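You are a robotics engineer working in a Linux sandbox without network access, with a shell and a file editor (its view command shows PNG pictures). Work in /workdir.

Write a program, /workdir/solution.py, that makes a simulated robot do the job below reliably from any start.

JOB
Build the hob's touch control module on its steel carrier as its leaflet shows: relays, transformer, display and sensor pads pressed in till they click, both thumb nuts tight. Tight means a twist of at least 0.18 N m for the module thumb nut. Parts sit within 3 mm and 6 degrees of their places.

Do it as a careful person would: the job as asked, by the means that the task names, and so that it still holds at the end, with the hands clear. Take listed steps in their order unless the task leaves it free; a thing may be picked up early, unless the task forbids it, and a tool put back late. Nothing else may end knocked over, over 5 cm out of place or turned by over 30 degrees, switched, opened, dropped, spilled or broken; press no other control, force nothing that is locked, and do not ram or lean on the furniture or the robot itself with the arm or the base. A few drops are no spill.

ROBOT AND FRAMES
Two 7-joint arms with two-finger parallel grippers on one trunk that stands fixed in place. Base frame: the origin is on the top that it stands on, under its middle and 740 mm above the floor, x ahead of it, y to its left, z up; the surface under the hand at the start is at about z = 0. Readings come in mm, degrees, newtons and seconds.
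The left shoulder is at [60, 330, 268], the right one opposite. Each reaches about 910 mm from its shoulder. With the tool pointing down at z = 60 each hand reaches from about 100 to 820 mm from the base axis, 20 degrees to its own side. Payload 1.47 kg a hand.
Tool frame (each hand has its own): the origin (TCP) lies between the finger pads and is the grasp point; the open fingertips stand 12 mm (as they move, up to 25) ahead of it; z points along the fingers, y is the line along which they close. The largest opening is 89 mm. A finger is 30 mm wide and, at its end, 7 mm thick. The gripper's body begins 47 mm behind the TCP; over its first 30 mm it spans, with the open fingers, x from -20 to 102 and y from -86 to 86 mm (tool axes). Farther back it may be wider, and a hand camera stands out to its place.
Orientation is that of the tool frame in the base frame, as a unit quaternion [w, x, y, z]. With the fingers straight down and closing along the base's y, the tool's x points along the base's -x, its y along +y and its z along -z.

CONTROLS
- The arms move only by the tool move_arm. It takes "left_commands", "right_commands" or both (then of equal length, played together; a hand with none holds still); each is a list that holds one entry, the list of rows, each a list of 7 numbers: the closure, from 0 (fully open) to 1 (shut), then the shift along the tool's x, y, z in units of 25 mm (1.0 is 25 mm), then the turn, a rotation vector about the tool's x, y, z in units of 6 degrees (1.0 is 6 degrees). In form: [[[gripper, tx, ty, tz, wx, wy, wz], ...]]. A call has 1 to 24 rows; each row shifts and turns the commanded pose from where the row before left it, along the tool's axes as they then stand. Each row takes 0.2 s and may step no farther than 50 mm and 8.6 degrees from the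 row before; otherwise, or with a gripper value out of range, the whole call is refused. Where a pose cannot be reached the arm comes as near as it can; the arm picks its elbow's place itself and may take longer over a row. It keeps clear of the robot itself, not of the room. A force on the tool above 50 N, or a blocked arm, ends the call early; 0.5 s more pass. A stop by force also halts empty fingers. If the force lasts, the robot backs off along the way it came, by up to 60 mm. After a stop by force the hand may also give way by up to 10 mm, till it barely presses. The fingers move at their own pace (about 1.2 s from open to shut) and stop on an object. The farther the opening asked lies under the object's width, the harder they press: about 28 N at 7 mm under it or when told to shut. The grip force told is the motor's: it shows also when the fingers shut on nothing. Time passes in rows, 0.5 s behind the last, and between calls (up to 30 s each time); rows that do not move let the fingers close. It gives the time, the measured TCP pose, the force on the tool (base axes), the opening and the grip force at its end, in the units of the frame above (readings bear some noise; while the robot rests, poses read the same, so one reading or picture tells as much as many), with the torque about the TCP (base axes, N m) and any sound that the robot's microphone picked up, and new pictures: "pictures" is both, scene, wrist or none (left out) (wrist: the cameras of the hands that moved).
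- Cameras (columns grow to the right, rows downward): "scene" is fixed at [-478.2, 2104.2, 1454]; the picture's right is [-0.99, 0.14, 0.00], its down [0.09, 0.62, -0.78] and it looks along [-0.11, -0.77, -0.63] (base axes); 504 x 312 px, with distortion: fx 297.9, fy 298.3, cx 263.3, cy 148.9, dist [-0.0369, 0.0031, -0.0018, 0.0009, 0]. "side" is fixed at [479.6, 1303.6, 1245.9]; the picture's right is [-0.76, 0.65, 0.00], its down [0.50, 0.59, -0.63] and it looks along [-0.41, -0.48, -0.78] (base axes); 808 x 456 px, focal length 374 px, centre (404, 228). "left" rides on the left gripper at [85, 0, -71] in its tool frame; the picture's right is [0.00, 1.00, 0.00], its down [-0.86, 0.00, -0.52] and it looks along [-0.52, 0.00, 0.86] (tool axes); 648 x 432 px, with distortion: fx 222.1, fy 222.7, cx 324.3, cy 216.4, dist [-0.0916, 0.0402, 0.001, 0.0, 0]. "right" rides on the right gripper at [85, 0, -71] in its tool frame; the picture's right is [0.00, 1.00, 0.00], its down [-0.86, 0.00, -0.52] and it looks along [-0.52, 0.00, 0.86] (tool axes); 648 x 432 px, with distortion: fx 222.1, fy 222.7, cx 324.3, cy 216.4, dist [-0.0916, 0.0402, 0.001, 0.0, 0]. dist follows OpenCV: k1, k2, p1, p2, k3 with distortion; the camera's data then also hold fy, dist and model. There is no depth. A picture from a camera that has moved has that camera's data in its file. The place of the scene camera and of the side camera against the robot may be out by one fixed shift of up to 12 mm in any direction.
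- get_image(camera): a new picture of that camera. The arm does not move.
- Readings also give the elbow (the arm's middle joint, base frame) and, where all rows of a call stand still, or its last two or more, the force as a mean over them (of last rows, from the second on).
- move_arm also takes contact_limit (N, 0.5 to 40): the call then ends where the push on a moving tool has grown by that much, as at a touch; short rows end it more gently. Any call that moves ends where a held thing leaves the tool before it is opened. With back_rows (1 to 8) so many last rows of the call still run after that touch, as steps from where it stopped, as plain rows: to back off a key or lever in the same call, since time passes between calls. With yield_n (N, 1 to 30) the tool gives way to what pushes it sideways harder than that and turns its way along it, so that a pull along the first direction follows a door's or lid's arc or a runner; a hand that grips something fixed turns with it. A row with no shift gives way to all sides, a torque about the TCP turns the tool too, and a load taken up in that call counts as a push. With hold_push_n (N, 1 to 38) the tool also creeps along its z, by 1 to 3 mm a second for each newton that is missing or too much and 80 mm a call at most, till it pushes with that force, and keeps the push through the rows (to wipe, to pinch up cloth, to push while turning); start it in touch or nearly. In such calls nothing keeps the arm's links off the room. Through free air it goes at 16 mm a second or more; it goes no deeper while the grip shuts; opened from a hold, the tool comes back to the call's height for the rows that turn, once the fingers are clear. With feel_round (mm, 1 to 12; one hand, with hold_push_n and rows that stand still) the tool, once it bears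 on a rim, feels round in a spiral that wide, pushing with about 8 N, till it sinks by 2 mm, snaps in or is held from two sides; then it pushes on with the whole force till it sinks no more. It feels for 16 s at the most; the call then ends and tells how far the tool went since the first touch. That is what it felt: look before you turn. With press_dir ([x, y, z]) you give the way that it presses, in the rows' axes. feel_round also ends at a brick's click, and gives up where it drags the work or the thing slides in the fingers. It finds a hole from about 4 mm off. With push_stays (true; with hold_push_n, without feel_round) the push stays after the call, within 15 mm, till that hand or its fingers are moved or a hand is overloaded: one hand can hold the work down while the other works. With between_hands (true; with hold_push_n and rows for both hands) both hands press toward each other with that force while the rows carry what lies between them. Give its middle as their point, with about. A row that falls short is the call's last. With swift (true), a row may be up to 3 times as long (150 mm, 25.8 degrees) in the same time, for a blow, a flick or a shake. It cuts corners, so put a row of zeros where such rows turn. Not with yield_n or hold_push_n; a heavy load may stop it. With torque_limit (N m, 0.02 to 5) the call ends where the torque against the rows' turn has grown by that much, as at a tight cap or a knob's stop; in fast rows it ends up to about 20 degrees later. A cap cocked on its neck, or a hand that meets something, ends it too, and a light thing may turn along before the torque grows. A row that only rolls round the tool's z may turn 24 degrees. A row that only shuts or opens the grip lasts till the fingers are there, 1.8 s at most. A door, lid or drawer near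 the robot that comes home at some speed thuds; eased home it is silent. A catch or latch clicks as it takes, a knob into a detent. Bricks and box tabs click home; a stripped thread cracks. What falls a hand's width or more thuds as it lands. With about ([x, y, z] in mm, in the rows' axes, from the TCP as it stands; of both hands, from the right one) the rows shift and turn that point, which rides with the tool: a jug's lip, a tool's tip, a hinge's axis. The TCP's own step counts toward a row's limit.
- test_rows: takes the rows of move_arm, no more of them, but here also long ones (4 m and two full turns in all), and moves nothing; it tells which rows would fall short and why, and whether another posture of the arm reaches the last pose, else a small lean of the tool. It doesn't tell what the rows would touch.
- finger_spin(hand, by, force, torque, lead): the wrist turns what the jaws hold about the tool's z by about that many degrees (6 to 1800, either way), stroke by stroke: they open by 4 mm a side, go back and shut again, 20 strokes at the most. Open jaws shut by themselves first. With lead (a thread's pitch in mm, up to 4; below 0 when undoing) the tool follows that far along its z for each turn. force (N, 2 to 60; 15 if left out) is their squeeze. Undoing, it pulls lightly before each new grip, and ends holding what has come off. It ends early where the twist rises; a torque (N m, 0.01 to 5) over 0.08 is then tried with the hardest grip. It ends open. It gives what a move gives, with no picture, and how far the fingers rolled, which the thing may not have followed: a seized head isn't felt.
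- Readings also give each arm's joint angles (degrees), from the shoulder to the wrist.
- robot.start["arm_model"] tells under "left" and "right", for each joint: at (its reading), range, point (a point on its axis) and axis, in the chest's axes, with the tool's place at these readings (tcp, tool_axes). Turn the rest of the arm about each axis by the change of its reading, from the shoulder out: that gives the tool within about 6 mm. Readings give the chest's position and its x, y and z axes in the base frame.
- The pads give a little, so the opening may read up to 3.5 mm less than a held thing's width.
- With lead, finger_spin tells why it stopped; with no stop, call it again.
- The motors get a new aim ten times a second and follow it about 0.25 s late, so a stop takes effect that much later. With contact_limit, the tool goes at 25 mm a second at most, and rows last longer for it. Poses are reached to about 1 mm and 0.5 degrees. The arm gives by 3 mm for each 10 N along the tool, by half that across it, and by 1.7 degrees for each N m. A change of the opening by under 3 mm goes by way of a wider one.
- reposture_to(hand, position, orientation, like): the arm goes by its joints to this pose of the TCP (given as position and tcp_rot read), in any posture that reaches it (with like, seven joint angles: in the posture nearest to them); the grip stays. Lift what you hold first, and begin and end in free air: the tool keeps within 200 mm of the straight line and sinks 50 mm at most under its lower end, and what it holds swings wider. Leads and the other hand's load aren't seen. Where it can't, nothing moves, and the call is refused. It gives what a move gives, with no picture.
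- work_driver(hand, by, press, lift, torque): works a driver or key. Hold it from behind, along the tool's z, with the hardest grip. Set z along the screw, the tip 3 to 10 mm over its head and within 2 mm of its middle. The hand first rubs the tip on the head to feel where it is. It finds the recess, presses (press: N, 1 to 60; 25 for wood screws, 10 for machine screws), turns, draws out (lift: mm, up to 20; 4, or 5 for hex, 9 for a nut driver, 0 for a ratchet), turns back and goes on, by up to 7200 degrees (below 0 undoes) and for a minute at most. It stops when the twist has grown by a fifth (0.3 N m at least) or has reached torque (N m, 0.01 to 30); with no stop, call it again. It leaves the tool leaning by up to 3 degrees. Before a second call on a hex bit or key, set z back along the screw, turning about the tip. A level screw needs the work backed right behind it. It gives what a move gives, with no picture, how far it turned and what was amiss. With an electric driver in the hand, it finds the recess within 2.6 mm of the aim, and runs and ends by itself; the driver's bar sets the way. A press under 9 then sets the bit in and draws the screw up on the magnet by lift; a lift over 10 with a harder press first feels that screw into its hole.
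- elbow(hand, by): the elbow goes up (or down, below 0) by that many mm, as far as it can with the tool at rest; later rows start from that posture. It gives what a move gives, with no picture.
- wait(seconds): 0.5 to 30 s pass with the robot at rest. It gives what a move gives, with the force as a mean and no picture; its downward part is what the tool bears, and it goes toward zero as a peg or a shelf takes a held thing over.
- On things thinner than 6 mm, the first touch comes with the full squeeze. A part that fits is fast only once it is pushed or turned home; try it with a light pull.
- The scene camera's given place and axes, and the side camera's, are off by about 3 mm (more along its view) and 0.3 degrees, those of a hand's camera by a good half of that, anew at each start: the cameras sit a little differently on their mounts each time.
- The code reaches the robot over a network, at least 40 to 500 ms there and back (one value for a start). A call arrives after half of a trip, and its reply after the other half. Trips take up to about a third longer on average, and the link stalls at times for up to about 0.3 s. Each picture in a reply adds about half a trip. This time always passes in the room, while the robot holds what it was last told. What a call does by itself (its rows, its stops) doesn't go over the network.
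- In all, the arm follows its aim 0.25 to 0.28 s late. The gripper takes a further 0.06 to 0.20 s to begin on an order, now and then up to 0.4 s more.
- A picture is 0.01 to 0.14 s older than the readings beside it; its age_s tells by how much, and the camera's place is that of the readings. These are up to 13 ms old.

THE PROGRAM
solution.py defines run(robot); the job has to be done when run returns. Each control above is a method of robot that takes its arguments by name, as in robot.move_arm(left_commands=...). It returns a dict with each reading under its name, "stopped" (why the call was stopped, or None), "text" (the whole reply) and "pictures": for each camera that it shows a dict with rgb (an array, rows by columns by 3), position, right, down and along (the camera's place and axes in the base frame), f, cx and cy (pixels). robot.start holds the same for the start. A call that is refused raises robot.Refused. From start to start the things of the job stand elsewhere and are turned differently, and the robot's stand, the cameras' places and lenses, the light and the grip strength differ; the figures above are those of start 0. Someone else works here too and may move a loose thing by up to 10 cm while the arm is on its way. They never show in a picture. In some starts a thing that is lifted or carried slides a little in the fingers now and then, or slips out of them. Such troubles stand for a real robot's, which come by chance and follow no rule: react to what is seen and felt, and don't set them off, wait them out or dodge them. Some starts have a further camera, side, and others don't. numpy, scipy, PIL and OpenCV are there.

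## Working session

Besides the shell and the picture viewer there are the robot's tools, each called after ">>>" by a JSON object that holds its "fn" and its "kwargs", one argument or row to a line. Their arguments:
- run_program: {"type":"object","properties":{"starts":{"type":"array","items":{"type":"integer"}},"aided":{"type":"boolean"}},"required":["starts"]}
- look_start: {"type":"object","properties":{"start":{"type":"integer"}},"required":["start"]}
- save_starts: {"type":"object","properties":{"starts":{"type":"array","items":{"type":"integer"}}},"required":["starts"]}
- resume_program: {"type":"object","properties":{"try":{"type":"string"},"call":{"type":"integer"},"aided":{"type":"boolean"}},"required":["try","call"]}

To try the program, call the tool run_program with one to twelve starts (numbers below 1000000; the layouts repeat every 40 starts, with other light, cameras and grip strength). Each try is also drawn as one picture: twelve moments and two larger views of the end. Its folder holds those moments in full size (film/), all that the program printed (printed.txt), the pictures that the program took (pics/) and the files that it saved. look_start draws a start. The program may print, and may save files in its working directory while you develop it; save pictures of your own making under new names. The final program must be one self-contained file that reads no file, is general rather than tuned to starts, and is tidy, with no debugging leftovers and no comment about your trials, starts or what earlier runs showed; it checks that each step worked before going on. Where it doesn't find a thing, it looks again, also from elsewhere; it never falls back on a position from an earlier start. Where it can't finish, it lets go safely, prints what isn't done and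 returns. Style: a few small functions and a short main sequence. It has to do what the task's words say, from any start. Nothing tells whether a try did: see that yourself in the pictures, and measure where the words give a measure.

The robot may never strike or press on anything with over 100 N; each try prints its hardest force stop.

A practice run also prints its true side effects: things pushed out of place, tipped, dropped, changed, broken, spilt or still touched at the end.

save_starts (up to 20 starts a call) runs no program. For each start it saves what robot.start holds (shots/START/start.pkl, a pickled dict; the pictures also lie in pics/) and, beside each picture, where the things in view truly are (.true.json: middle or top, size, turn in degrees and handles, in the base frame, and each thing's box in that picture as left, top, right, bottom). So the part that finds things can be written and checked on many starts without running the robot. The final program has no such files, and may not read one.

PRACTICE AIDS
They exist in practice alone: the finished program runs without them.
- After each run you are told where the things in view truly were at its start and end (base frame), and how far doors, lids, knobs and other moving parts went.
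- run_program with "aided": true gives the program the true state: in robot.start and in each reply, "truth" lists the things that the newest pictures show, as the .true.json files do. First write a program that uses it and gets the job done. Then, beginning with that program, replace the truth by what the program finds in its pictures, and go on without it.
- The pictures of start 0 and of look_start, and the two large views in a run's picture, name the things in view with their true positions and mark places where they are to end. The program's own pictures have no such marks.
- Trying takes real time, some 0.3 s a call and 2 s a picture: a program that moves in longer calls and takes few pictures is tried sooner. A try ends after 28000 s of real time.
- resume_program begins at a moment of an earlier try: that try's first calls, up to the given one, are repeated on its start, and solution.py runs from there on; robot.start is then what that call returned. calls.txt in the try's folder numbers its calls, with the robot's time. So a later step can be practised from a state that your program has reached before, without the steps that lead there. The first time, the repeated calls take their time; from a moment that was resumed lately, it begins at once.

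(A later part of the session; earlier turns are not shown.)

>>> {"fn": "run_program", "kwargs": {
  "starts": [61,62,63,64,66,73,74,79,44,49,51,46]
}}

```text
start 61: the program ran to its end; ended at 1851 s after 968 calls; force stops 0; side effects: none; picture: runs/049_start61/film.png
truly, at the start (base frame, mm): module carrier middle [191.0, 137.0, 37.0], turned 5.0 degrees; brown power board middle [233.0, 394.0, 28.0], turned -87.0 degrees; green touch board middle [343.0, 400.0, 29.0], turned -87.0 degrees; white spacer middle [409.0, 151.0, 15.0], turned 139.0 degrees; white spacer middle [234.0, -343.0, 15.0], turned -126.0 degrees; blue relay middle [232.0, -193.0, 19.0], turned -12.0 degrees; blue relay middle [192.0, -205.0, 19.0], turned 28.0 degrees; blue relay middle [365.0, -235.0, 19.0], turned 155.0 degrees; blue relay middle [425.0, -133.0, 10.0], turned 148.0 degrees; small transformer middle [400.0, 24.0, 12.0], turned 82.0 degrees; digit display middle [386.0, -50.0, 16.0], turned 42.0 degrees; sensor pad middle [418.0, 110.0, 8.0], turned -124.0 degrees; sensor pad middle [350.0, -109.0, 17.0], turned 72.0 degrees; sensor pad middle [127.0, -194.0, 8.0], turned 122.0 degrees; module thumb nut middle [277.0, -130.0, 16.0], turned 48.0 degrees; module thumb nut middle [112.0, -19.0, 7.0], turned -63.0 degrees
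truly, at the end (base frame, mm): module carrier middle [191.0, 137.0, 37.0], turned 5.0 degrees; brown power board middle [190.0, 136.0, 27.0], turned 4.0 degrees; green touch board middle [190.0, 137.0, 62.0], turned 4.0 degrees; blue relay middle [115.0, 131.0, 37.0], turned 4.0 degrees; small transformer middle [250.0, 141.0, 39.0], turned -175.0 degrees; digit display middle [208.0, 138.0, 67.0], turned -176.0 degrees; sensor pad middle [121.0, 132.0, 68.0], turned -40.0 degrees; sensor pad middle [260.0, 142.0, 68.0], turned 142.0 degrees; sensor pad middle [156.0, 134.0, 68.0], turned 100.0 degrees; module thumb nut middle [295.0, 145.0, 67.0], turned 45.0 degrees; module thumb nut middle [87.0, 129.0, 67.0], turned 15.0 degrees

start 62: the program ran to its end; ended at 2255 s after 1181 calls; force stops 0; side effects: none; picture: runs/049_start62/film.png
truly, at the start (base frame, mm): module carrier middle [244.0, 80.0, 37.0], turned 13.0 degrees; brown power board middle [277.0, 420.0, 28.0], turned -99.0 degrees; green touch board middle [386.0, 404.0, 29.0], turned -99.0 degrees; white spacer middle [494.0, -109.0, 15.0], turned -36.0 degrees; blue relay middle [376.0, -357.0, 10.0], turned -164.0 degrees; blue relay middle [265.0, -379.0, 10.0], turned -10.0 degrees; blue relay middle [423.0, -262.0, 19.0], turned 90.0 degrees; blue relay middle [447.0, 134.0, 10.0], turned 4.0 degrees; small transformer middle [167.0, -37.0, 12.0], turned 105.0 degrees; digit display middle [444.0, -56.0, 16.0], turned -164.0 degrees; sensor pad middle [252.0, -243.0, 17.0], turned -97.0 degrees; sensor pad middle [192.0, -206.0, 8.0], turned -177.0 degrees; sensor pad middle [260.0, -40.0, 16.0], turned -155.0 degrees; module thumb nut middle [291.0,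 -251.0, 16.0], turned 102.0 degrees; kit board with a blue mat middle [334.0, -160.0, 11.0], turned -90.0 degrees; leaflet middle [625.0, -267.0, 133.0], turned -90.0 degrees
truly, at the end (base frame, mm): module carrier middle [244.0, 81.0, 37.0], turned 13.0 degrees; brown power board middle [243.0, 81.0, 27.0], turned 13.0 degrees; green touch board middle [243.0, 82.0, 62.0], turned 13.0 degrees; digit display middle [261.0, 86.0, 67.0], turned 13.0 degrees; sensor pad middle [312.0, 97.0, 68.0], turned -60.0 degrees; sensor pad middle [209.0, 74.0, 68.0], turned 93.0 degrees; module thumb nut middle [345.0, 104.0, 67.0], turned 100.0 degrees
Trying again: a part has slipped out of the hand.
Trying again: the display did not go in.

start 63: the program ran to its end; ended at 2547 s after 1149 calls; force stops 0; side effects: none; picture: runs/049_start63/film.png
truly, at the start (base frame, mm): module carrier middle [251.0, 108.0, 37.0], turned 3.0 degrees; brown power board middle [294.0, 455.0, 28.0], turned -84.0 degrees; green touch board middle [403.0, 466.0, 29.0], turned -84.0 degrees; white spacer middle [438.0, 63.0, 15.0], turned -155.0 degrees; white spacer middle [496.0, 20.0, 15.0], turned 170.0 degrees; blue relay middle [166.0, -182.0, 10.0], turned 39.0 degrees; blue relay middle [478.0, -120.0, 10.0], turned 126.0 degrees; blue relay middle [301.0, -81.0, 19.0], turned -137.0 degrees; blue relay middle [313.0, -210.0, 19.0], turned 81.0 degrees; small transformer middle [172.0, -234.0, 12.0], turned -78.0 degrees; digit display middle [456.0, -224.0, 13.0], turned 137.0 degrees; sensor pad middle [388.0, 250.0, 8.0], turned 79.0 degrees; sensor pad middle [420.0, 196.0, 8.0], turned -116.0 degrees; sensor pad middle [396.0, -309.0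, 8.0], turned -65.0 degrees; module thumb nut middle [254.0, -352.0, 7.0], turned -81.0 degrees; module thumb nut middle [386.0, -21.0, 9.0], turned -1.0 degrees
truly, at the end (base frame, mm): module carrier middle [251.0, 108.0, 37.0], turned 3.0 degrees; brown power board middle [251.0, 109.0, 27.0], turned 3.0 degrees; green touch board middle [252.0, 108.0, 62.0], turned 3.0 degrees; white spacer middle [354.0, 113.0, 42.0], turned -132.0 degrees; blue relay middle [206.0, 107.0, 37.0], turned 2.0 degrees; blue relay middle [236.0, 108.0, 37.0], turned 3.0 degrees; blue relay middle [266.0, 109.0, 37.0], turned 1.0 degrees; small transformer middle [311.0, 111.0, 39.0], turned 2.0 degrees; digit display middle [270.0, 109.0, 67.0], turned 4.0 degrees; sensor pad middle [217.0, 106.0, 68.0], turned 91.0 degrees; sensor pad middle [322.0, 111.0, 68.0], turned -59.0 degrees; sensor pad middle [182.0, 104.0, 68.0], turned 67.0 degrees; module thumb nut middle [355.0, 113.0, 67.0], turned 106.0 degrees

start 64: the program ran to its end; ended at 2286 s after 1157 calls; force stops 0; side effects: none; picture: runs/049_start64/film.png
truly, at the start (base frame, mm): module carrier middle [279.0, 35.0, 37.0], turned -90.0 degrees; brown power board middle [318.0, 375.0, 28.0], turned -92.0 degrees; green touch board middle [428.0, 371.0, 29.0], turned -92.0 degrees; white spacer middle [471.0, 62.0, 15.0], turned 152.0 degrees; white spacer middle [374.0, -395.0, 15.0], turned 119.0 degrees; blue relay middle [260.0, -368.0, 19.0], turned -88.0 degrees; blue relay middle [378.0, 6.0, 10.0], turned 82.0 degrees; blue relay middle [236.0, -399.0, 10.0], turned 105.0 degrees; blue relay middle [247.0, -468.0, 10.0], turned 87.0 degrees; small transformer middle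 [368.0, -285.0, 21.0], turned 61.0 degrees; digit display middle [183.0, -79.0, 7.0], turned -94.0 degrees; sensor pad middle [442.0, -3.0, 8.0], turned -50.0 degrees; sensor pad middle [314.0, -193.0, 17.0], turned 167.0 degrees; sensor pad middle [202.0, -163.0, 8.0], turned -105.0 degrees; module thumb nut middle [354.0, -189.0, 16.0], turned -87.0 degrees; leaflet middle [625.0, 60.0, 133.0], turned -90.0 degrees
truly, at the end (base frame, mm): module carrier middle [278.0, 35.0, 37.0], turned -90.0 degrees; brown power board middle [277.0, 36.0, 27.0], turned -90.0 degrees; green touch board middle [277.0, 35.0, 62.0], turned -90.0 degrees; digit display middle [277.0, 17.0, 67.0], turned 90.0 degrees; sensor pad middle [277.0, 70.0, 68.0], turned 46.0 degrees; sensor pad middle [277.0, -35.0, 68.0], turned 171.0 degrees; module thumb nut middle [278.0, -69.0, 67.0], turned -49.0 degrees
Trying again: a part has slipped out of the hand.

start 66: the program ran to its end; ended at 2352 s after 1245 calls; force stops 0; side effects: none; picture: runs/049_start66/film.png
truly, at the start (base frame, mm): module carrier middle [279.0, 85.0, 37.0], turned -90.0 degrees; brown power board middle [287.0, 425.0, 28.0], turned -93.0 degrees; green touch board middle [397.0, 420.0, 29.0], turned -93.0 degrees; white spacer middle [164.0, 74.0, 15.0], turned 136.0 degrees; white spacer middle [476.0, -181.0, 15.0], turned 155.0 degrees; blue relay middle [375.0, 165.0, 10.0], turned -69.0 degrees; blue relay middle [446.0, -268.0, 19.0], turned -27.0 degrees; blue relay middle [380.0, -240.0, 19.0], turned -28.0 degrees; blue relay middle [152.0, -199.0, 10.0], turned 140.0 degrees; small transformer middle [130.0, -133.0, 12.0], turned 85.0 degrees; digit display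 middle [30.0, -248.0, 7.0], turned -100.0 degrees; sensor pad middle [275.0, -62.0, 8.0], turned 115.0 degrees; sensor pad middle [171.0, 131.0, 8.0], turned 66.0 degrees; sensor pad middle [332.0, -200.0, 17.0], turned 39.0 degrees; module thumb nut middle [278.0, -364.0, 7.0], turned -86.0 degrees; module thumb nut middle [123.0, 7.0, 7.0], turned 95.0 degrees
truly, at the end (base frame, mm): module carrier middle [279.0, 85.0, 37.0], turned -90.0 degrees; brown power board middle [279.0, 85.0, 27.0], turned -90.0 degrees; green touch board middle [279.0, 86.0, 62.0], turned -90.0 degrees; white spacer middle [279.0, -19.0, 42.0], turned 66.0 degrees; white spacer middle [279.0, 190.0, 42.0], turned -146.0 degrees; blue relay middle [279.0, 100.0, 37.0], turned -91.0 degrees; blue relay middle [279.0, 70.0, 37.0], turned -90.0 degrees; blue relay middle [279.0, 130.0, 37.0], turned -91.0 degrees; small transformer middle [279.0, 25.0, 39.0], turned 91.0 degrees; digit display middle [279.0, 68.0, 67.0], turned 90.0 degrees; sensor pad middle [279.0, 16.0, 68.0], turned -84.0 degrees; sensor pad middle [280.0, 121.0, 68.0], turned 60.0 degrees; module thumb nut middle [279.0, 189.0, 67.0], turned 161.0 degrees; module thumb nut middle [278.0, -19.0, 67.0], turned 110.0 degrees
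Trying again: the thumb nut is no longer where it was.

start 73: the program ran to its end; ended at 2678 s after 1419 calls; force stops 0; side effects: none; picture: runs/049_start73/film.png
truly, at the start (base frame, mm): module carrier middle [355.0, 162.0, 37.0], turned -8.0 degrees; brown power board middle [332.0, 440.0, 28.0], turned -91.0 degrees; green touch board middle [442.0, 439.0, 29.0], turned -91.0 degrees; white spacer middle [80.0, 58.0, 15.0], turned 58.0 degrees; white spacer middle [488.0, -48.0, 15.0], turned -46.0 degrees; blue relay middle [91.0, -179.0, 10.0], turned -127.0 degrees; blue relay middle [295.0, -230.0, 19.0], turned -101.0 degrees; blue relay middle [138.0, 29.0, 10.0], turned -78.0 degrees; blue relay middle [471.0, -253.0, 8.0], turned 10.0 degrees; small transformer middle [153.0, -133.0, 12.0], turned 6.0 degrees; digit display middle [277.0, 59.0, 7.0], turned 167.0 degrees; sensor pad middle [216.0, -346.0, 8.0], turned -74.0 degrees; sensor pad middle [467.0, 31.0, 8.0], turned -24.0 degrees; sensor pad middle [209.0, -245.0, 8.0], turned -91.0 degrees; module thumb nut middle [332.0, -93.0, 16.0], turned -18.0 degrees; module thumb nut middle [327.0, -143.0, 16.0], turned 179.0 degrees
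truly, at the end (base frame, mm): module carrier middle [355.0, 161.0, 37.0], turned -8.0 degrees; brown power board middle [354.0, 161.0, 27.0], turned -8.0 degrees; green touch board middle [354.0, 161.0, 62.0], turned -8.0 degrees; white spacer middle [458.0, 147.0, 42.0], turned 179.0 degrees; white spacer middle [253.0, 176.0, 42.0], turned -49.0 degrees; blue relay middle [310.0, 167.0, 37.0], turned -8.0 degrees; blue relay middle [369.0, 159.0, 37.0], turned -9.0 degrees; blue relay middle [339.0, 163.0, 37.0], turned -9.0 degrees; blue relay middle [280.0, 171.0, 37.0], turned -8.0 degrees; small transformer middle [414.0, 152.0, 39.0], turned -8.0 degrees; digit display middle [372.0, 158.0, 67.0], turned 172.0 degrees; sensor pad middle [285.0, 170.0, 68.0], turned -28.0 degrees; sensor pad middle [424.0, 151.0, 68.0], turned -103.0 degrees; sensor pad middle [320.0, 165.0, 68.0], turned 14.0 degrees; module thumb nut middle [252.0, 176.0, 67.0], turned -126.0 degrees; module thumb nut middle [458.0, 147.0, 67.0], turned -161.0 degrees
Trying again: a part has slipped out of the hand.

start 74: the program ran to its end; ended at 2318 s after 1224 calls; force stops 0; side effects: none; picture: runs/049_start74/film.png
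truly, at the start (base frame, mm): module carrier middle [248.0, 110.0, 37.0], turned 149.0 degrees; brown power board middle [276.0, 401.0, 28.0], turned -96.0 degrees; green touch board middle [386.0, 389.0, 29.0], turned -96.0 degrees; white spacer middle [190.0, -177.0, 7.0], turned 101.0 degrees; white spacer middle [275.0, -322.0, 15.0], turned -16.0 degrees; blue relay middle [405.0, -247.0, 19.0], turned -142.0 degrees; blue relay middle [462.0, 34.0, 10.0], turned -50.0 degrees; blue relay middle [393.0, -310.0, 8.0], turned -151.0 degrees; blue relay middle [477.0, -264.0, 11.0], turned 82.0 degrees; small transformer middle [327.0, -195.0, 21.0], turned 23.0 degrees; digit display middle [459.0, -158.0, 13.0], turned 40.0 degrees; sensor pad middle [147.0, -216.0, 8.0], turned -158.0 degrees; sensor pad middle [405.0, -167.0, 17.0], turned -110.0 degrees; sensor pad middle [245.0, -25.0, 8.0], turned 176.0 degrees; module thumb nut middle [144.0, -47.0, 7.0], turned -19.0 degrees; module thumb nut middle [426.0, 88.0, 7.0], turned -51.0 degrees
truly, at the end (base frame, mm): module carrier middle [248.0, 109.0, 37.0], turned 149.0 degrees; brown power board middle [248.0, 108.0, 27.0], turned 149.0 degrees; green touch board middle [249.0, 108.0, 62.0], turned 149.0 degrees; small transformer middle [197.0, 139.0, 39.0], turned 149.0 degrees; digit display middle [233.0, 118.0, 67.0], turned -31.0 degrees; sensor pad middle [279.0, 90.0, 68.0], turned 148.0 degrees; sensor pad middle [309.0, 72.0, 68.0], turned 15.0 degrees; sensor pad middle [189.0, 144.0, 68.0], turned 30.0 degrees; module thumb nut middle [159.0, 163.0, 67.0], turned -23.0 degrees; module thumb nut middle [337.0, 55.0, 67.0], turned -35.0 degrees
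Trying again: the sensor pad is no longer held as it was.

start 79: the program ran to its end; ended at 2804 s after 1403 calls; force stops 0; side effects: none; picture: runs/049_start79/film.png
truly, at the start (base frame, mm): module carrier middle [261.0, -76.0, 37.0], turned 177.0 degrees; brown power board middle [335.0, 264.0, 28.0], turned -89.0 degrees; green touch board middle [445.0, 266.0, 29.0], turned -89.0 degrees; white spacer middle [239.0, -469.0, 24.0], turned 23.0 degrees; white spacer middle [482.0, -107.0, 15.0], turned -100.0 degrees; blue relay middle [429.0, -378.0, 19.0], turned -175.0 degrees; blue relay middle [481.0, -368.0, 10.0], turned 53.0 degrees; blue relay middle [368.0, -469.0, 19.0], turned 81.0 degrees; blue relay middle [466.0, -234.0, 11.0], turned -74.0 degrees; small transformer middle [93.0, -529.0, 12.0], turned -38.0 degrees; digit display middle [366.0, -358.0, 16.0], turned 146.0 degrees; sensor pad middle [280.0, 49.0, 8.0], turned -29.0 degrees; sensor pad middle [383.0, 51.0, 8.0], turned 4.0 degrees; sensor pad middle [464.0, -290.0, 8.0], turned 90.0 degrees; module thumb nut middle [293.0, -414.0, 16.0], turned 80.0 degrees; module thumb nut middle [262.0, -340.0, 16.0], turned 71.0 degrees
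truly, at the end (base frame, mm): module carrier middle [261.0, -76.0, 37.0], turned 177.0 degrees; brown power board middle [262.0, -75.0, 27.0], turned 177.0 degrees; green touch board middle [261.0, -77.0, 62.0], turned 177.0 degrees; white spacer middle [364.0, -81.0, 42.0], turned 84.0 degrees; white spacer middle [157.0, -69.0, 42.0], turned 46.0 degrees; blue relay middle [307.0, -78.0, 37.0], turned 176.0 degrees; blue relay middle [337.0, -79.0, 37.0], turned 177.0 degrees; blue relay middle [247.0, -74.0, 37.0], turned 177.0 degrees; blue relay middle [277.0, -76.0, 37.0], turned 176.0 degrees; small transformer middle [202.0, -71.0, 39.0], turned -4.0 degrees; digit display middle [243.0, -76.0, 67.0], turned 176.0 degrees; sensor pad middle [192.0, -72.0, 68.0], turned -99.0 degrees; sensor pad middle [296.0, -79.0, 68.0], turned -70.0 degrees; sensor pad middle [331.0, -81.0, 68.0], turned 39.0 degrees; module thumb nut middle [365.0, -82.0, 67.0], turned 128.0 degrees; module thumb nut middle [157.0, -70.0, 67.0], turned 128.0 degrees
Trying again: a part has slipped out of the hand.
Trying again: a part has slipped out of the hand.

start 44: the program ran to its end; ended at 2353 s after 1315 calls; force stops 0; side effects: none; picture: runs/049_start44/film.png
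truly, at the start (base frame, mm): module carrier middle [179.0, -165.0, 37.0], turned -90.0 degrees; brown power board middle [206.0, 171.0, 28.0], turned -104.0 degrees; green touch board middle [312.0, 145.0, 29.0], turned -104.0 degrees; white spacer middle [292.0, -234.0, 15.0], turned -147.0 degrees; white spacer middle [11.0, -415.0, 15.0], turned -111.0 degrees; blue relay middle [297.0, -555.0, 19.0], turned 140.0 degrees; blue relay middle [40.0, -534.0, 10.0], turned -73.0 degrees; blue relay middle [99.0, -532.0, 8.0], turned -175.0 degrees; blue relay middle [146.0, -476.0, 19.0], turned -78.0 degrees; small transformer middle [351.0, -294.0, 12.0], turned -178.0 degrees; digit display middle [311.0, -634.0, 7.0], turned 116.0 degrees; sensor pad middle [41.0, -629.0, 8.0], turned -49.0 degrees; sensor pad middle [377.0, -242.0, 8.0], turned 56.0 degrees; sensor pad middle [100.0, -657.0, 8.0], turned 80.0 degrees; module thumb nut middle [354.0, -194.0, 7.0], turned -100.0 degrees; leaflet middle [525.0, -140.0, 133.0], turned -90.0 degrees
truly, at the end (base frame, mm): module carrier middle [179.0, -165.0, 37.0], turned -90.0 degrees; brown power board middle [180.0, -164.0, 27.0], turned -90.0 degrees; green touch board middle [180.0, -166.0, 62.0], turned -90.0 degrees; small transformer middle [180.0, -224.0, 39.0], turned -90.0 degrees; digit display middle [179.0, -184.0, 67.0], turned 88.0 degrees; sensor pad middle [180.0, -96.0, 68.0], turned 80.0 degrees; sensor pad middle [180.0, -131.0, 68.0], turned 126.0 degrees; sensor pad middle [179.0, -236.0, 68.0], turned 76.0 degrees; module thumb nut middle [179.0, -61.0, 67.0], turned -92.0 degrees; module thumb nut middle [179.0, -269.0, 67.0], turned 14.0 degrees

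start 49: the program ran to its end; ended at 2388 s after 1108 calls; force stops 0; side effects: none; picture: runs/049_start49/film.png
truly, at the start (base frame, mm): module carrier middle [155.0, 200.0, 37.0], turned -180.0 degrees; brown power board middle [288.0, 441.0, 28.0], turned -81.0 degrees; green touch board middle [396.0, 458.0, 29.0], turned -81.0 degrees; white spacer middle [336.0, 124.0, 15.0], turned -91.0 degrees; white spacer middle [272.0, -95.0, 24.0], turned -97.0 degrees; blue relay middle [367.0, 179.0, 10.0], turned -108.0 degrees; blue relay middle [251.0, 92.0, 10.0], turned 14.0 degrees; blue relay middle [307.0, -123.0, 19.0], turned -37.0 degrees; blue relay middle [196.0, -190.0, 10.0], turned 1.0 degrees; small transformer middle [271.0, -184.0, 21.0], turned 173.0 degrees; digit display middle [431.0, 84.0, 7.0], turned 11.0 degrees; sensor pad middle [336.0, 56.0, 8.0], turned -169.0 degrees; sensor pad middle [335.0, -253.0, 17.0], turned -90.0 degrees; module thumb nut middle [244.0, 31.0, 7.0], turned 34.0 degrees; module thumb nut middle [261.0, -241.0, 16.0], turned -107.0 degrees; leaflet middle [625.0, -267.0, 133.0], turned -90.0 degrees
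truly, at the end (base frame, mm): module carrier middle [155.0, 200.0, 37.0], turned -180.0 degrees; brown power board middle [154.0, 199.0, 28.0], turned -180.0 degrees; green touch board middle [154.0, 200.0, 62.0], turned -180.0 degrees; white spacer middle [51.0, 200.0, 42.0], turned 80.0 degrees; white spacer middle [258.0, 199.0, 42.0], turned -17.0 degrees; blue relay middle [169.0, 199.0, 37.0], turned 180.0 degrees; blue relay middle [199.0, 199.0, 37.0], turned 180.0 degrees; blue relay middle [139.0, 199.0, 37.0], turned -180.0 degrees; blue relay middle [229.0, 199.0, 37.0], turned 180.0 degrees; small transformer middle [94.0, 199.0, 39.0], turned 0.0 degrees; digit display middle [431.0, 84.0, 7.0], turned 11.0 degrees; sensor pad middle [336.0, 56.0, 8.0], turned -169.0 degrees; sensor pad middle [60.0, -71.0, 8.0], turned -162.0 degrees; sensor pad middle [335.0, -253.0, 17.0], turned -90.0 degrees; module thumb nut middle [259.0, 200.0, 67.0], turned 53.0 degrees; module thumb nut middle [51.0, 200.0, 70.0], turned 153.0 degrees
Trying again: the power board did not come up.
Trying again: the thumb nut did not stay where it was laid.
Giving up: a thumb nut does not run down tight. Not fitted: thumb nut, display, sensor pad, sensor pad, sensor pad

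start 51: the program ran to its end; ended at 2534 s after 1317 calls; force stops 0; side effects: none; picture: runs/049_start51/film.png
truly, at the start (base frame, mm): module carrier middle [97.0, 152.0, 37.0], turned 18.0 degrees; brown power board middle [229.0, 430.0, 28.0], turned -100.0 degrees; green touch board middle [338.0, 412.0, 29.0], turned -100.0 degrees; white spacer middle [193.0, -161.0, 24.0], turned 2.0 degrees; white spacer middle [250.0, -367.0, 15.0], turned 138.0 degrees; blue relay middle [199.0, -391.0, 10.0], turned 69.0 degrees; blue relay middle [202.0, -38.0, 10.0], turned -130.0 degrees; small transformer middle [410.0, 94.0, 12.0], turned -119.0 degrees; digit display middle [331.0, -115.0, 16.0], turned -96.0 degrees; sensor pad middle [277.0, -250.0, 17.0], turned -137.0 degrees; sensor pad middle [332.0, -3.0, 8.0], turned -154.0 degrees; sensor pad middle [257.0, -180.0, 17.0], turned -119.0 degrees; module thumb nut middle [250.0, -65.0, 7.0], turned 49.0 degrees; leaflet middle [575.0, 110.0, 133.0], turned -90.0 degrees; leaflet middle [575.0, -317.0, 133.0], turned -90.0 degrees; kit board with a blue mat middle [284.0, -210.0, 11.0], turned -90.0 degrees
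truly, at the end (base frame, mm): module carrier middle [97.0, 151.0, 37.0], turned 18.0 degrees; brown power board middle [96.0, 152.0, 27.0], turned 18.0 degrees; green touch board middle [96.0, 152.0, 62.0], turned 18.0 degrees; sensor pad middle [163.0, 173.0, 68.0], turned -138.0 degrees; module thumb nut middle [196.0, 183.0, 67.0], turned 118.0 degrees
Trying again: there is no way to grip the power board.

start 46: the program ran to its end; ended at 1847 s after 973 calls; force stops 0; side effects: none; picture: runs/049_start46/film.png
truly, at the start (base frame, mm): module carrier middle [279.0, 135.0, 37.0], turned -90.0 degrees; brown power board middle [291.0, 508.0, 28.0], turned -110.0 degrees; green touch board middle [395.0, 470.0, 29.0], turned -110.0 degrees; white spacer middle [155.0, -57.0, 15.0], turned 138.0 degrees; white spacer middle [224.0, -350.0, 15.0], turned 90.0 degrees; blue relay middle [365.0, 98.0, 10.0], turned -18.0 degrees; blue relay middle [432.0, 119.0, 10.0], turned 125.0 degrees; small transformer middle [347.0, -182.0, 21.0], turned -60.0 degrees; digit display middle [166.0, 202.0, 7.0], turned 147.0 degrees; sensor pad middle [484.0, 175.0, 8.0], turned 80.0 degrees; sensor pad middle [384.0, 175.0, 8.0], turned 136.0 degrees; sensor pad middle [179.0, 57.0, 8.0], turned 59.0 degrees; module thumb nut middle [450.0, -310.0, 7.0], turned 149.0 degrees; module thumb nut middle [444.0, 20.0, 7.0], turned 137.0 degrees; leaflet middle [625.0, 160.0, 133.0], turned -90.0 degrees; kit board with a blue mat middle [334.0, -160.0, 11.0], turned -90.0 degrees
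truly, at the end (base frame, mm): module carrier middle [279.0, 135.0, 37.0], turned -90.0 degrees; brown power board middle [280.0, 135.0, 27.0], turned -90.0 degrees; green touch board middle [279.0, 136.0, 62.0], turned -90.0 degrees; white spacer middle [279.0, 31.0, 42.0], turned 134.0 degrees; digit display middle [279.0, 118.0, 67.0], turned 89.0 degrees; sensor pad middle [279.0, 206.0, 68.0], turned 0.0 degrees; sensor pad middle [279.0, 66.0, 68.0], turned 130.0 degrees; sensor pad middle [279.0, 171.0, 68.0], turned 59.0 degrees; module thumb nut middle [279.0, 239.0, 67.0], turned -141.0 degrees; module thumb nut middle [279.0, 31.0, 67.0], turned 113.0 degrees
```

```bash
cd /workdir; ls runs | tail -15; wc -l src/*.py; grep -c "leant on" runs/049*/log.txt; cat dev/lg.sh
```

```text
046_start4
047_start4
048_start4
049_start44
049_start46
049_start49
049_start51
049_start61
049_start62
049_start63
049_start64
049_start66
049_start73
049_start74
049_start79
   89 src/a_geometry.py
  129 src/b_hand.py
  264 src/c_arm.py
  218 src/d_view.py
  134 src/e_kinds.py
  179 src/f_find.py
  209 src/g_cell.py
  224 src/h_grip.py
  165 src/i_build.py
 1611 total
runs/049_start44/log.txt:0
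runs/049_start46/log.txt:0
runs/049_start49/log.txt:4
runs/049_start51/log.txt:0
runs/049_start61/log.txt:0
runs/049_start62/log.txt:0
runs/049_start63/log.txt:0
runs/049_start64/log.txt:0
runs/049_start66/log.txt:0
runs/049_start73/log.txt:0
runs/049_start74/log.txt:0
runs/049_start79/log.txt:0
#!/bin/bash
# lg.sh run from to [width]: compact log between calls
awk -v a=$2 -v b=$3 '$1>=a && $1<=b' /workdir/runs/$1/log.txt | grep -v "head pan" | awk '{ if ($3=="refused") {r++; next} if (r) {print "   (" r " refused)"; r=0} print }' | sed -E 's/ +/ /g' | cut -c1-${4:-210}
```

```bash
cd /workdir; cat src/i_build.py
```

```text
# ---------------------------------------------------------------- building the module

STEPS = [(POWER_BOARD, 0, 24), *((RELAY, x, 27) for x in RELAY_PLACES), (TRANSFORMER, 60, 27),
         *((SPACER, x, 27) for x in STUDS), (TOUCH_BOARD, 0, 57), *((NUT, x, 60) for x in STUDS),
         (DISPLAY, 18, 61), *((PAD, x, 60) for x in PAD_PLACES)]
TWIST = .25


def fetch(cell, kind, seat):
    """Gets a part of that kind into a hand, upright. Gives the arm."""
    part = cell.find_board(kind) if kind in BOARDS else cell.find_part(kind)
    for _ in range(6):
        for hold in kind.holds:
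            if (kind in BOARDS or tilt_of(part.pose) < UPRIGHT) and (arm := take_for_seat(cell, part, seat, hold)):
                return arm
        if not (moved := stand_in_the_open(cell, part)):
            raise Trouble(f"there is no way to grip the {kind.name}")
        part = cell.find_board(kind) if kind in BOARDS else cell.examine(moved.middle)
        if not part or part.kind is not kind:
            raise Trouble(f"the {kind.name} did not stay where it was laid")
    raise Trouble(f"the {kind.name} will not stand upright")


def check_hold(arm, view):
    """Follows the part where it has slid along the fingers, and makes sure that it is still held."""
    kind, slack = arm.held.kind, (2, 0, 2, 0, 2, 0) if arm.held.kind in BOARDS else (0, 0, 3, 0, 0, 0)
    fits = [fit([view], raised(view.tool @ arm.held.pose, -slide), kind.outlines, slack, axes=view.tool[:3, :3])
            for slide in (0, 3, 6)]
    frame, share = max(fits, key=lambda result: result[1])
    arm.held.pose = inv(view.tool) @ frame
    if share < .3 or arm.gap < 5:
        raise Trouble(f"the {kind.name} is no longer held as it was")


def line_up(cell, arm, seat):
    """Brings the held part to just above whatever takes it in.

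    Gives the tool's pose at the seat, the height of that rim, and how far the hand can roll there.
    """
    kind = arm.held.kind
    options = seat_poses(cell, arm, arm.held, seat, inv(arm.held.pose), round(arm.gap))
    tools = next((tools for _, tools in options if arm.approach(*tools)), None)
    if tools is None:
        raise Trouble(f"the seat of the {kind.name} is out of reach")
    tool, stroke = tools[0], round(angle_between(tools[0][:3, 0], tools[-1][:3, 0]))
    rim = -Relief(cell.module, 2).clearance(apply(cell.origin @ seat, skin(kind.corners * (1, 1, 0), 3)))
    seat, views = inv(cell.origin) @ tool @ arm.held.pose, []
    for height in (rim + 30, rim + 7):
        if not arm.move(raised(tool, height), 25, contact_limit=8):
            raise Trouble(f"something stands in the way of the {kind.name}")
        views.append(arm.look())
        check_hold(arm, views[-1])
        if kind not in BOARDS and not cell.align(views, [Thing(kind, view.tool @ arm.held.pose) for view in views]):
            raise Trouble("the module is not where it was")
        tool = cell.origin @ seat @ inv(arm.held.pose)
    arm.settle(raised(tool, rim + 4))
    return tool, rim, stroke


def thread(arm, tool, rim, forces):
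    """Tries the part lightly on its pins, each time set a little differently, till it slides onto them."""
    for along, across, turn in sorted(product((0, -1, 1), (0, -1, 1), (0, -1, 1, -2, 2)), key=norm)[:23]:
        trial = raised(tool @ arm.held.pose @ flat(1.3 * along, 1.2 * across, 0, .45 * turn) @ inv(arm.held.pose), rim + 3)
        arm.move(trial, 6)
        arm.settle(trial)
        arm.lower(8, 1.5)
        for force, height in zip(forces, (rim + 3, rim - 1)):
            if rim - 4 < arm.pose[2, 3] - tool[2, 3] < height:
                arm.press(force)
        if arm.pose[2, 3] - tool[2, 3] < rim - 4:
            return
    arm.move(raised(tool, rim + 3), 6)


def push_home(arm, tool, rim):
    """Lowers the part into its seat, feels for the way in where it sticks, and presses it till it clicks or bears."""
    def short():
        return arm.pose[2, 3] - tool[2, 3]

    kind, arm.clicked = arm.held.kind, False
    if kind is PAD or kind in BOARDS:
        thread(arm, tool, rim, (6, 9) if kind is PAD else (2, 2))
    if not arm.clicked:
        arm.lower(short() + 2, 3)
    if short() > rim - 1.5 and kind in (SPACER, NUT):
        arm.press(7)
    if short() > rim - 1.5 and kind is not PAD and not arm.clicked:
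        arm.press(10 if kind in CLICKING else 6, feel_round=4)
    if kind in CLICKING:
        for force in (6, 9, 12, 16, 22):
            if not arm.clicked and (short() < 2 or force < 12):
                arm.press(force)
        return arm.clicked
    for limit in (5, 8, 12):
        if short() > (7.5 if kind is NUT else .5) and short() < rim - 1.5:
            arm.lower(short() + 2, limit)
    return short() < (7.5 if kind is NUT else 4) and arm.gap > kind.widths[0] - 6


def tighten(cell, arm, seat, stroke):
    """Spins the nut, stroke by stroke, till it is tight. Tells whether it is, and has run down its thread before."""
    start = raised(arm.pose, (cell.origin @ seat @ grip_pose(NUT, 0, 0, 0, 3))[2, 3] - arm.pose[2, 3])
    for turned in range(0, 4000, stroke):
        arm.grip = 1 - (NUT.widths[0] + OPENING) / WIDEST
        if not arm.heed(cell.robot.finger_spin(hand=arm.name, by=stroke, force=15, torque=TWIST, lead=1), None):
            if "no room" not in cell.reply["stopped"]:
                return "torque asked for" in cell.reply["stopped"] and turned > 1400
            arm.jaws(NUT.widths[0] + OPENING)
            if not (arm.lift() and arm.approach(start, start @ flat(0, 0, 0, stroke))):
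                break
        arm.move(start)
    return False


def install(cell, kind, seat):
    if kind in BOARDS and not cell.align(cell.look_round(cell.module[0].middle)):
        raise Trouble("the module is not where it was")
    arm = fetch(cell, kind, seat)
    arm.setbacks += 1
    tool, rim, stroke = line_up(cell, arm, seat)
    if not push_home(arm, tool, rim):
        raise Trouble(f"the {kind.name} did not go in")
    fast = kind is not NUT or tighten(cell, arm, seat, stroke)
    let_go(arm)
    if not fast:
        raise Lost("a thumb nut does not run down tight")
    cell.fitted.append((kind, seat))
    arm.setbacks = arm.other.setbacks = 0


def clear_hands(cell):
    """Lays what a hand still holds back where it was taken, and raises the hands."""
    for arm in cell.arms:
        if arm.held and arm.gap < 5:
            arm.held = None
        if not arm.held and not arm.parked:
            arm.jaws(arm.gap + 4)
        arm.lift()
        if arm.held and arm.approach(arm.source):
            set_down(cell, arm, arm.source)


def install_with_care(cell, kind, seat):
    for cell.retries in range(6):
        try:
            clear_hands(cell)
            if cell.retries or RACK not in cell.plates:
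                cell.survey()
            return install(cell, kind, seat)
        except (Trouble, cell.robot.Refused) as trouble:
            print(f"Trying again: {trouble}.")
    raise Lost(f"the {kind.name} could not be fitted")


def run(robot):
    cell = Cell(robot)
    try:
        for kind, x, z in STEPS:
            install_with_care(cell, kind, flat(x, 0, z))
    except Lost as reason:
        print(f"Giving up: {reason}. Not fitted:", ", ".join(kind.name for kind, _, _ in STEPS[len(cell.fitted) - 1:]))
    with suppress(Trouble, robot.Refused):
        clear_hands(cell)
        for arm in cell.arms:
            arm.park(arm.rest)
```

```bash
cd /workdir; grep -n "leant on" runs/049_start49/log.txt | cut -c1-400; wc -l runs/049_start49/log.txt; cat runs/049_start49/printed.txt | tail -20; grep -n finger_spin runs/049_start49/log.txt | cut -c1-330 | tail -50
```

```text
37: 142  256.1     . move_arm right {} [434.2, -214.2, 113.7] F [-0.3, -0.2, -0.5] T [0.02, -0.02, 0.02] gap 55.8 ['the right forearm leant on something, up to 45 N', 'hardest press of base, trunk or arm so far: 31 N', 'stops so far: 1', 'stopped in row 3 (right hand): the arm was blocked (forearm on something outside); the commanded pose is now the measured one']
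46: 148  266.1   . move_arm right {'contact_limit': 2} [434.8, -216.0, 35.0] F [-0.7, 0.3, -0.5] T [0.04, -0.01, 0.01] gap 55.8 ['the right forearm leant on something, up to 51 N', 'hardest press of base, trunk or arm so far: 49 N', 'stops so far: 2', 'stopped in row 5 (right hand): the arm was blocked (forearm on something outside); the commanded pose is now the measured one']
47: 149  267.1   . move_arm right {} [434.8, -216.6, 35.4] F [-0.5, 0.2, 0.1] T [-0.03, -0.03, 0.0] gap 67.2 ['the right forearm leant on something, up to 14 N', 'hardest press of base, trunk or arm so far: 49 N', 'stops so far: 2']
48: 150  268.6   . move_arm right {} [434.6, -216.5, 67.3] F [0.2, -0.1, -0.6] T [0.01, -0.01, -0.01] gap 67.2 ['the right forearm leant on something, up to 8 N', 'hardest press of base, trunk or arm so far: 49 N', 'stops so far: 2']
1252 runs/049_start49/log.txt
Trying again: the power board did not come up.
Trying again: the thumb nut did not stay where it was laid.
Giving up: a thumb nut does not run down tight. Not fitted: thumb nut, display, sensor pad, sensor pad, sensor pad
959: 834 1432.1    . finger_spin right {'by': 90} [259.2, 201.0, 91.3] F [-0.5, 0.6, 0.1] T [0.01, 0.02, 0.04] gap 37.2 ['hardest press of base, trunk or arm so far: 49 N', 'stops so far: 2', 'fingers rolled: 90.0', 'strokes: 2']
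968: 850 1521.5    . finger_spin right {'by': 90} [259.4, 200.8, 90.3] F [-0.2, 0.1, -0.6] T [-0.01, 0.0, -0.01] gap 37.1 ['hardest press of base, trunk or arm so far: 49 N', 'stops so far: 2', 'fingers rolled: 90.0', 'strokes: 2']
977: 866 1610.5    . finger_spin right {'by': 90} [259.3, 200.8, 91.6] F [0.0, -0.5, 0.3] T [-0.05, -0.02, -0.02] gap 37.1 ['hardest press of base, trunk or arm so far: 49 N', 'stops so far: 2', 'fingers rolled: 90.0', 'strokes: 2']
979: 868 1626.4    . finger_spin right {'by': 90} [258.1, 201.1, 90.9] F [-0.1, 0.3, 0.0] T [0.04, 0.01, 0.03] gap 37.1 ['hardest press of base, trunk or arm so far: 49 N', 'stops so far: 2', 'fingers rolled: 2.0', 'strokes: 2', 'stopped: the twist at the wrist rose to the torque asked for']
1164:1011 1877.3    . finger_spin right {'by': 90} [49.9, 200.7, 94.5] F [0.2, 0.7, 0.5] T [-0.01, 0.0, 0.03] gap 25.7 ['hardest press of base, trunk or arm so far: 49 N', 'stops so far: 2', 'fingers rolled: 63.0', 'strokes: 4', 'stopped: the arm has no room for the strokes']
1170:1018 1916.5    . finger_spin right {'by': 90} [50.9, 199.8, 92.0] F [-0.4, 0.0, -0.4] T [0.02, -0.02, 0.0] gap 23.9 ['hardest press of base, trunk or arm so far: 49 N', 'stops so far: 2', 'fingers rolled: 63.0', 'strokes: 4', 'stopped: the arm has no room for the strokes']
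1176:1025 1956.7    . finger_spin right {'by': 90} [50.6, 200.3, 91.6] F [-0.3, 0.1, 0.0] T [-0.01, 0.03, 0.07] gap 26.0 ['hardest press of base, trunk or arm so far: 49 N', 'stops so far: 2', 'fingers rolled: 63.0', 'strokes: 4', 'stopped: the arm has no room for the strokes']
1182:1032 1997.8    . finger_spin right {'by': 90} [50.8, 200.1, 91.2] F [0.2, 0.6, 0.2] T [-0.01, -0.02, -0.01] gap 24.9 ['hardest press of base, trunk or arm so far: 49 N', 'stops so far: 2', 'fingers rolled: 63.0', 'strokes: 4', 'stopped: the arm has no room for the strokes']
1188:1039 2037.2    . finger_spin right {'by': 90} [51.0, 199.7, 91.3] F [-0.2, 0.8, 0.3] T [-0.01, -0.02, 0.01] gap 24.2 ['hardest press of base, trunk or arm so far: 49 N', 'stops so far: 2', 'fingers rolled: 63.0', 'strokes: 4', 'stopped: the arm has no room for the strokes']
1194:1046 2076.4    . finger_spin right {'by': 90} [50.9, 199.9, 91.1] F [-0.2, -0.6, 0.0] T [-0.05, -0.03, 0.03] gap 25.9 ['hardest press of base, trunk or arm so far: 49 N', 'stops so far: 2', 'fingers rolled: 63.0', 'strokes: 4', 'stopped: the arm has no room for the strokes']
1200:1053 2114.9    . finger_spin right {'by': 90} [50.9, 199.8, 90.8] F [-0.2, -0.4, 0.2] T [-0.02, 0.06, 0.04] gap 24.5 ['hardest press of base, trunk or arm so far: 49 N', 'stops so far: 2', 'fingers rolled: 63.0', 'strokes: 4', 'stopped: the arm has no room for the strokes']
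1206:1060 2153.5    . finger_spin right {'by': 90} [51.1, 199.5, 89.9] F [-1.4, -0.7, 0.1] T [0.04, -0.05, 0.01] gap 24.2 ['hardest press of base, trunk or arm so far: 49 N', 'stops so far: 2', 'fingers rolled: 63.0', 'strokes: 4', 'stopped: the arm has no room for the strokes']
1212:1067 2192.8    . finger_spin right {'by': 90} [50.6, 200.4, 91.3] F [0.4, 1.0, -0.4] T [0.04, -0.01, 0.06] gap 26.1 ['hardest press of base, trunk or arm so far: 49 N', 'stops so far: 2', 'fingers rolled: 63.0', 'strokes: 4', 'stopped: the arm has no room for the strokes']
1218:1074 2231.1    . finger_spin right {'by': 90} [50.9, 200.0, 89.9] F [1.9, -0.5, 0.4] T [-0.02, 0.02, 0.0] gap 24.1 ['hardest press of base, trunk or arm so far: 49 N', 'stops so far: 2', 'fingers rolled: 63.0', 'strokes: 4', 'stopped: the arm has no room for the strokes']
1224:1081 2270.6    . finger_spin right {'by': 90} [51.1, 200.1, 91.0] F [-0.2, -0.5, -0.3] T [0.02, 0.03, 0.01] gap 26.0 ['hardest press of base, trunk or arm so far: 49 N', 'stops so far: 2', 'fingers rolled: 63.0', 'strokes: 4', 'stopped: the arm has no room for the strokes']
1230:1088 2308.9    . finger_spin right {'by': 90} [50.7, 200.0, 90.7] F [0.3, 0.3, 0.3] T [0.0, -0.03, 0.03] gap 23.9 ['hardest press of base, trunk or arm so far: 49 N', 'stops so far: 2', 'fingers rolled: 63.0', 'strokes: 4', 'stopped: the arm has no room for the strokes']
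1236:1095 2348.0    . finger_spin right {'by': 90} [50.8, 200.0, 91.8] F [0.0, -0.2, -0.4] T [0.02, 0.0, 0.01] gap 25.9 ['hardest press of base, trunk or arm so far: 49 N', 'stops so far: 2', 'fingers rolled: 63.0', 'strokes: 4', 'stopped: the arm has no room for the strokes']
1242:1102 2378.9    . finger_spin right {'by': 90} [51.2, 201.2, 92.1] F [-0.1, 0.0, 0.6] T [0.0, 0.02, -0.02] gap 88.8 ['hardest press of base, trunk or arm so far: 49 N', 'stops so far: 3', "stopped: the arm was blocked (arm near the robot's body); the commanded pose is now the measured one", 'fingers rolled: 79.0', 'strokes: 
```

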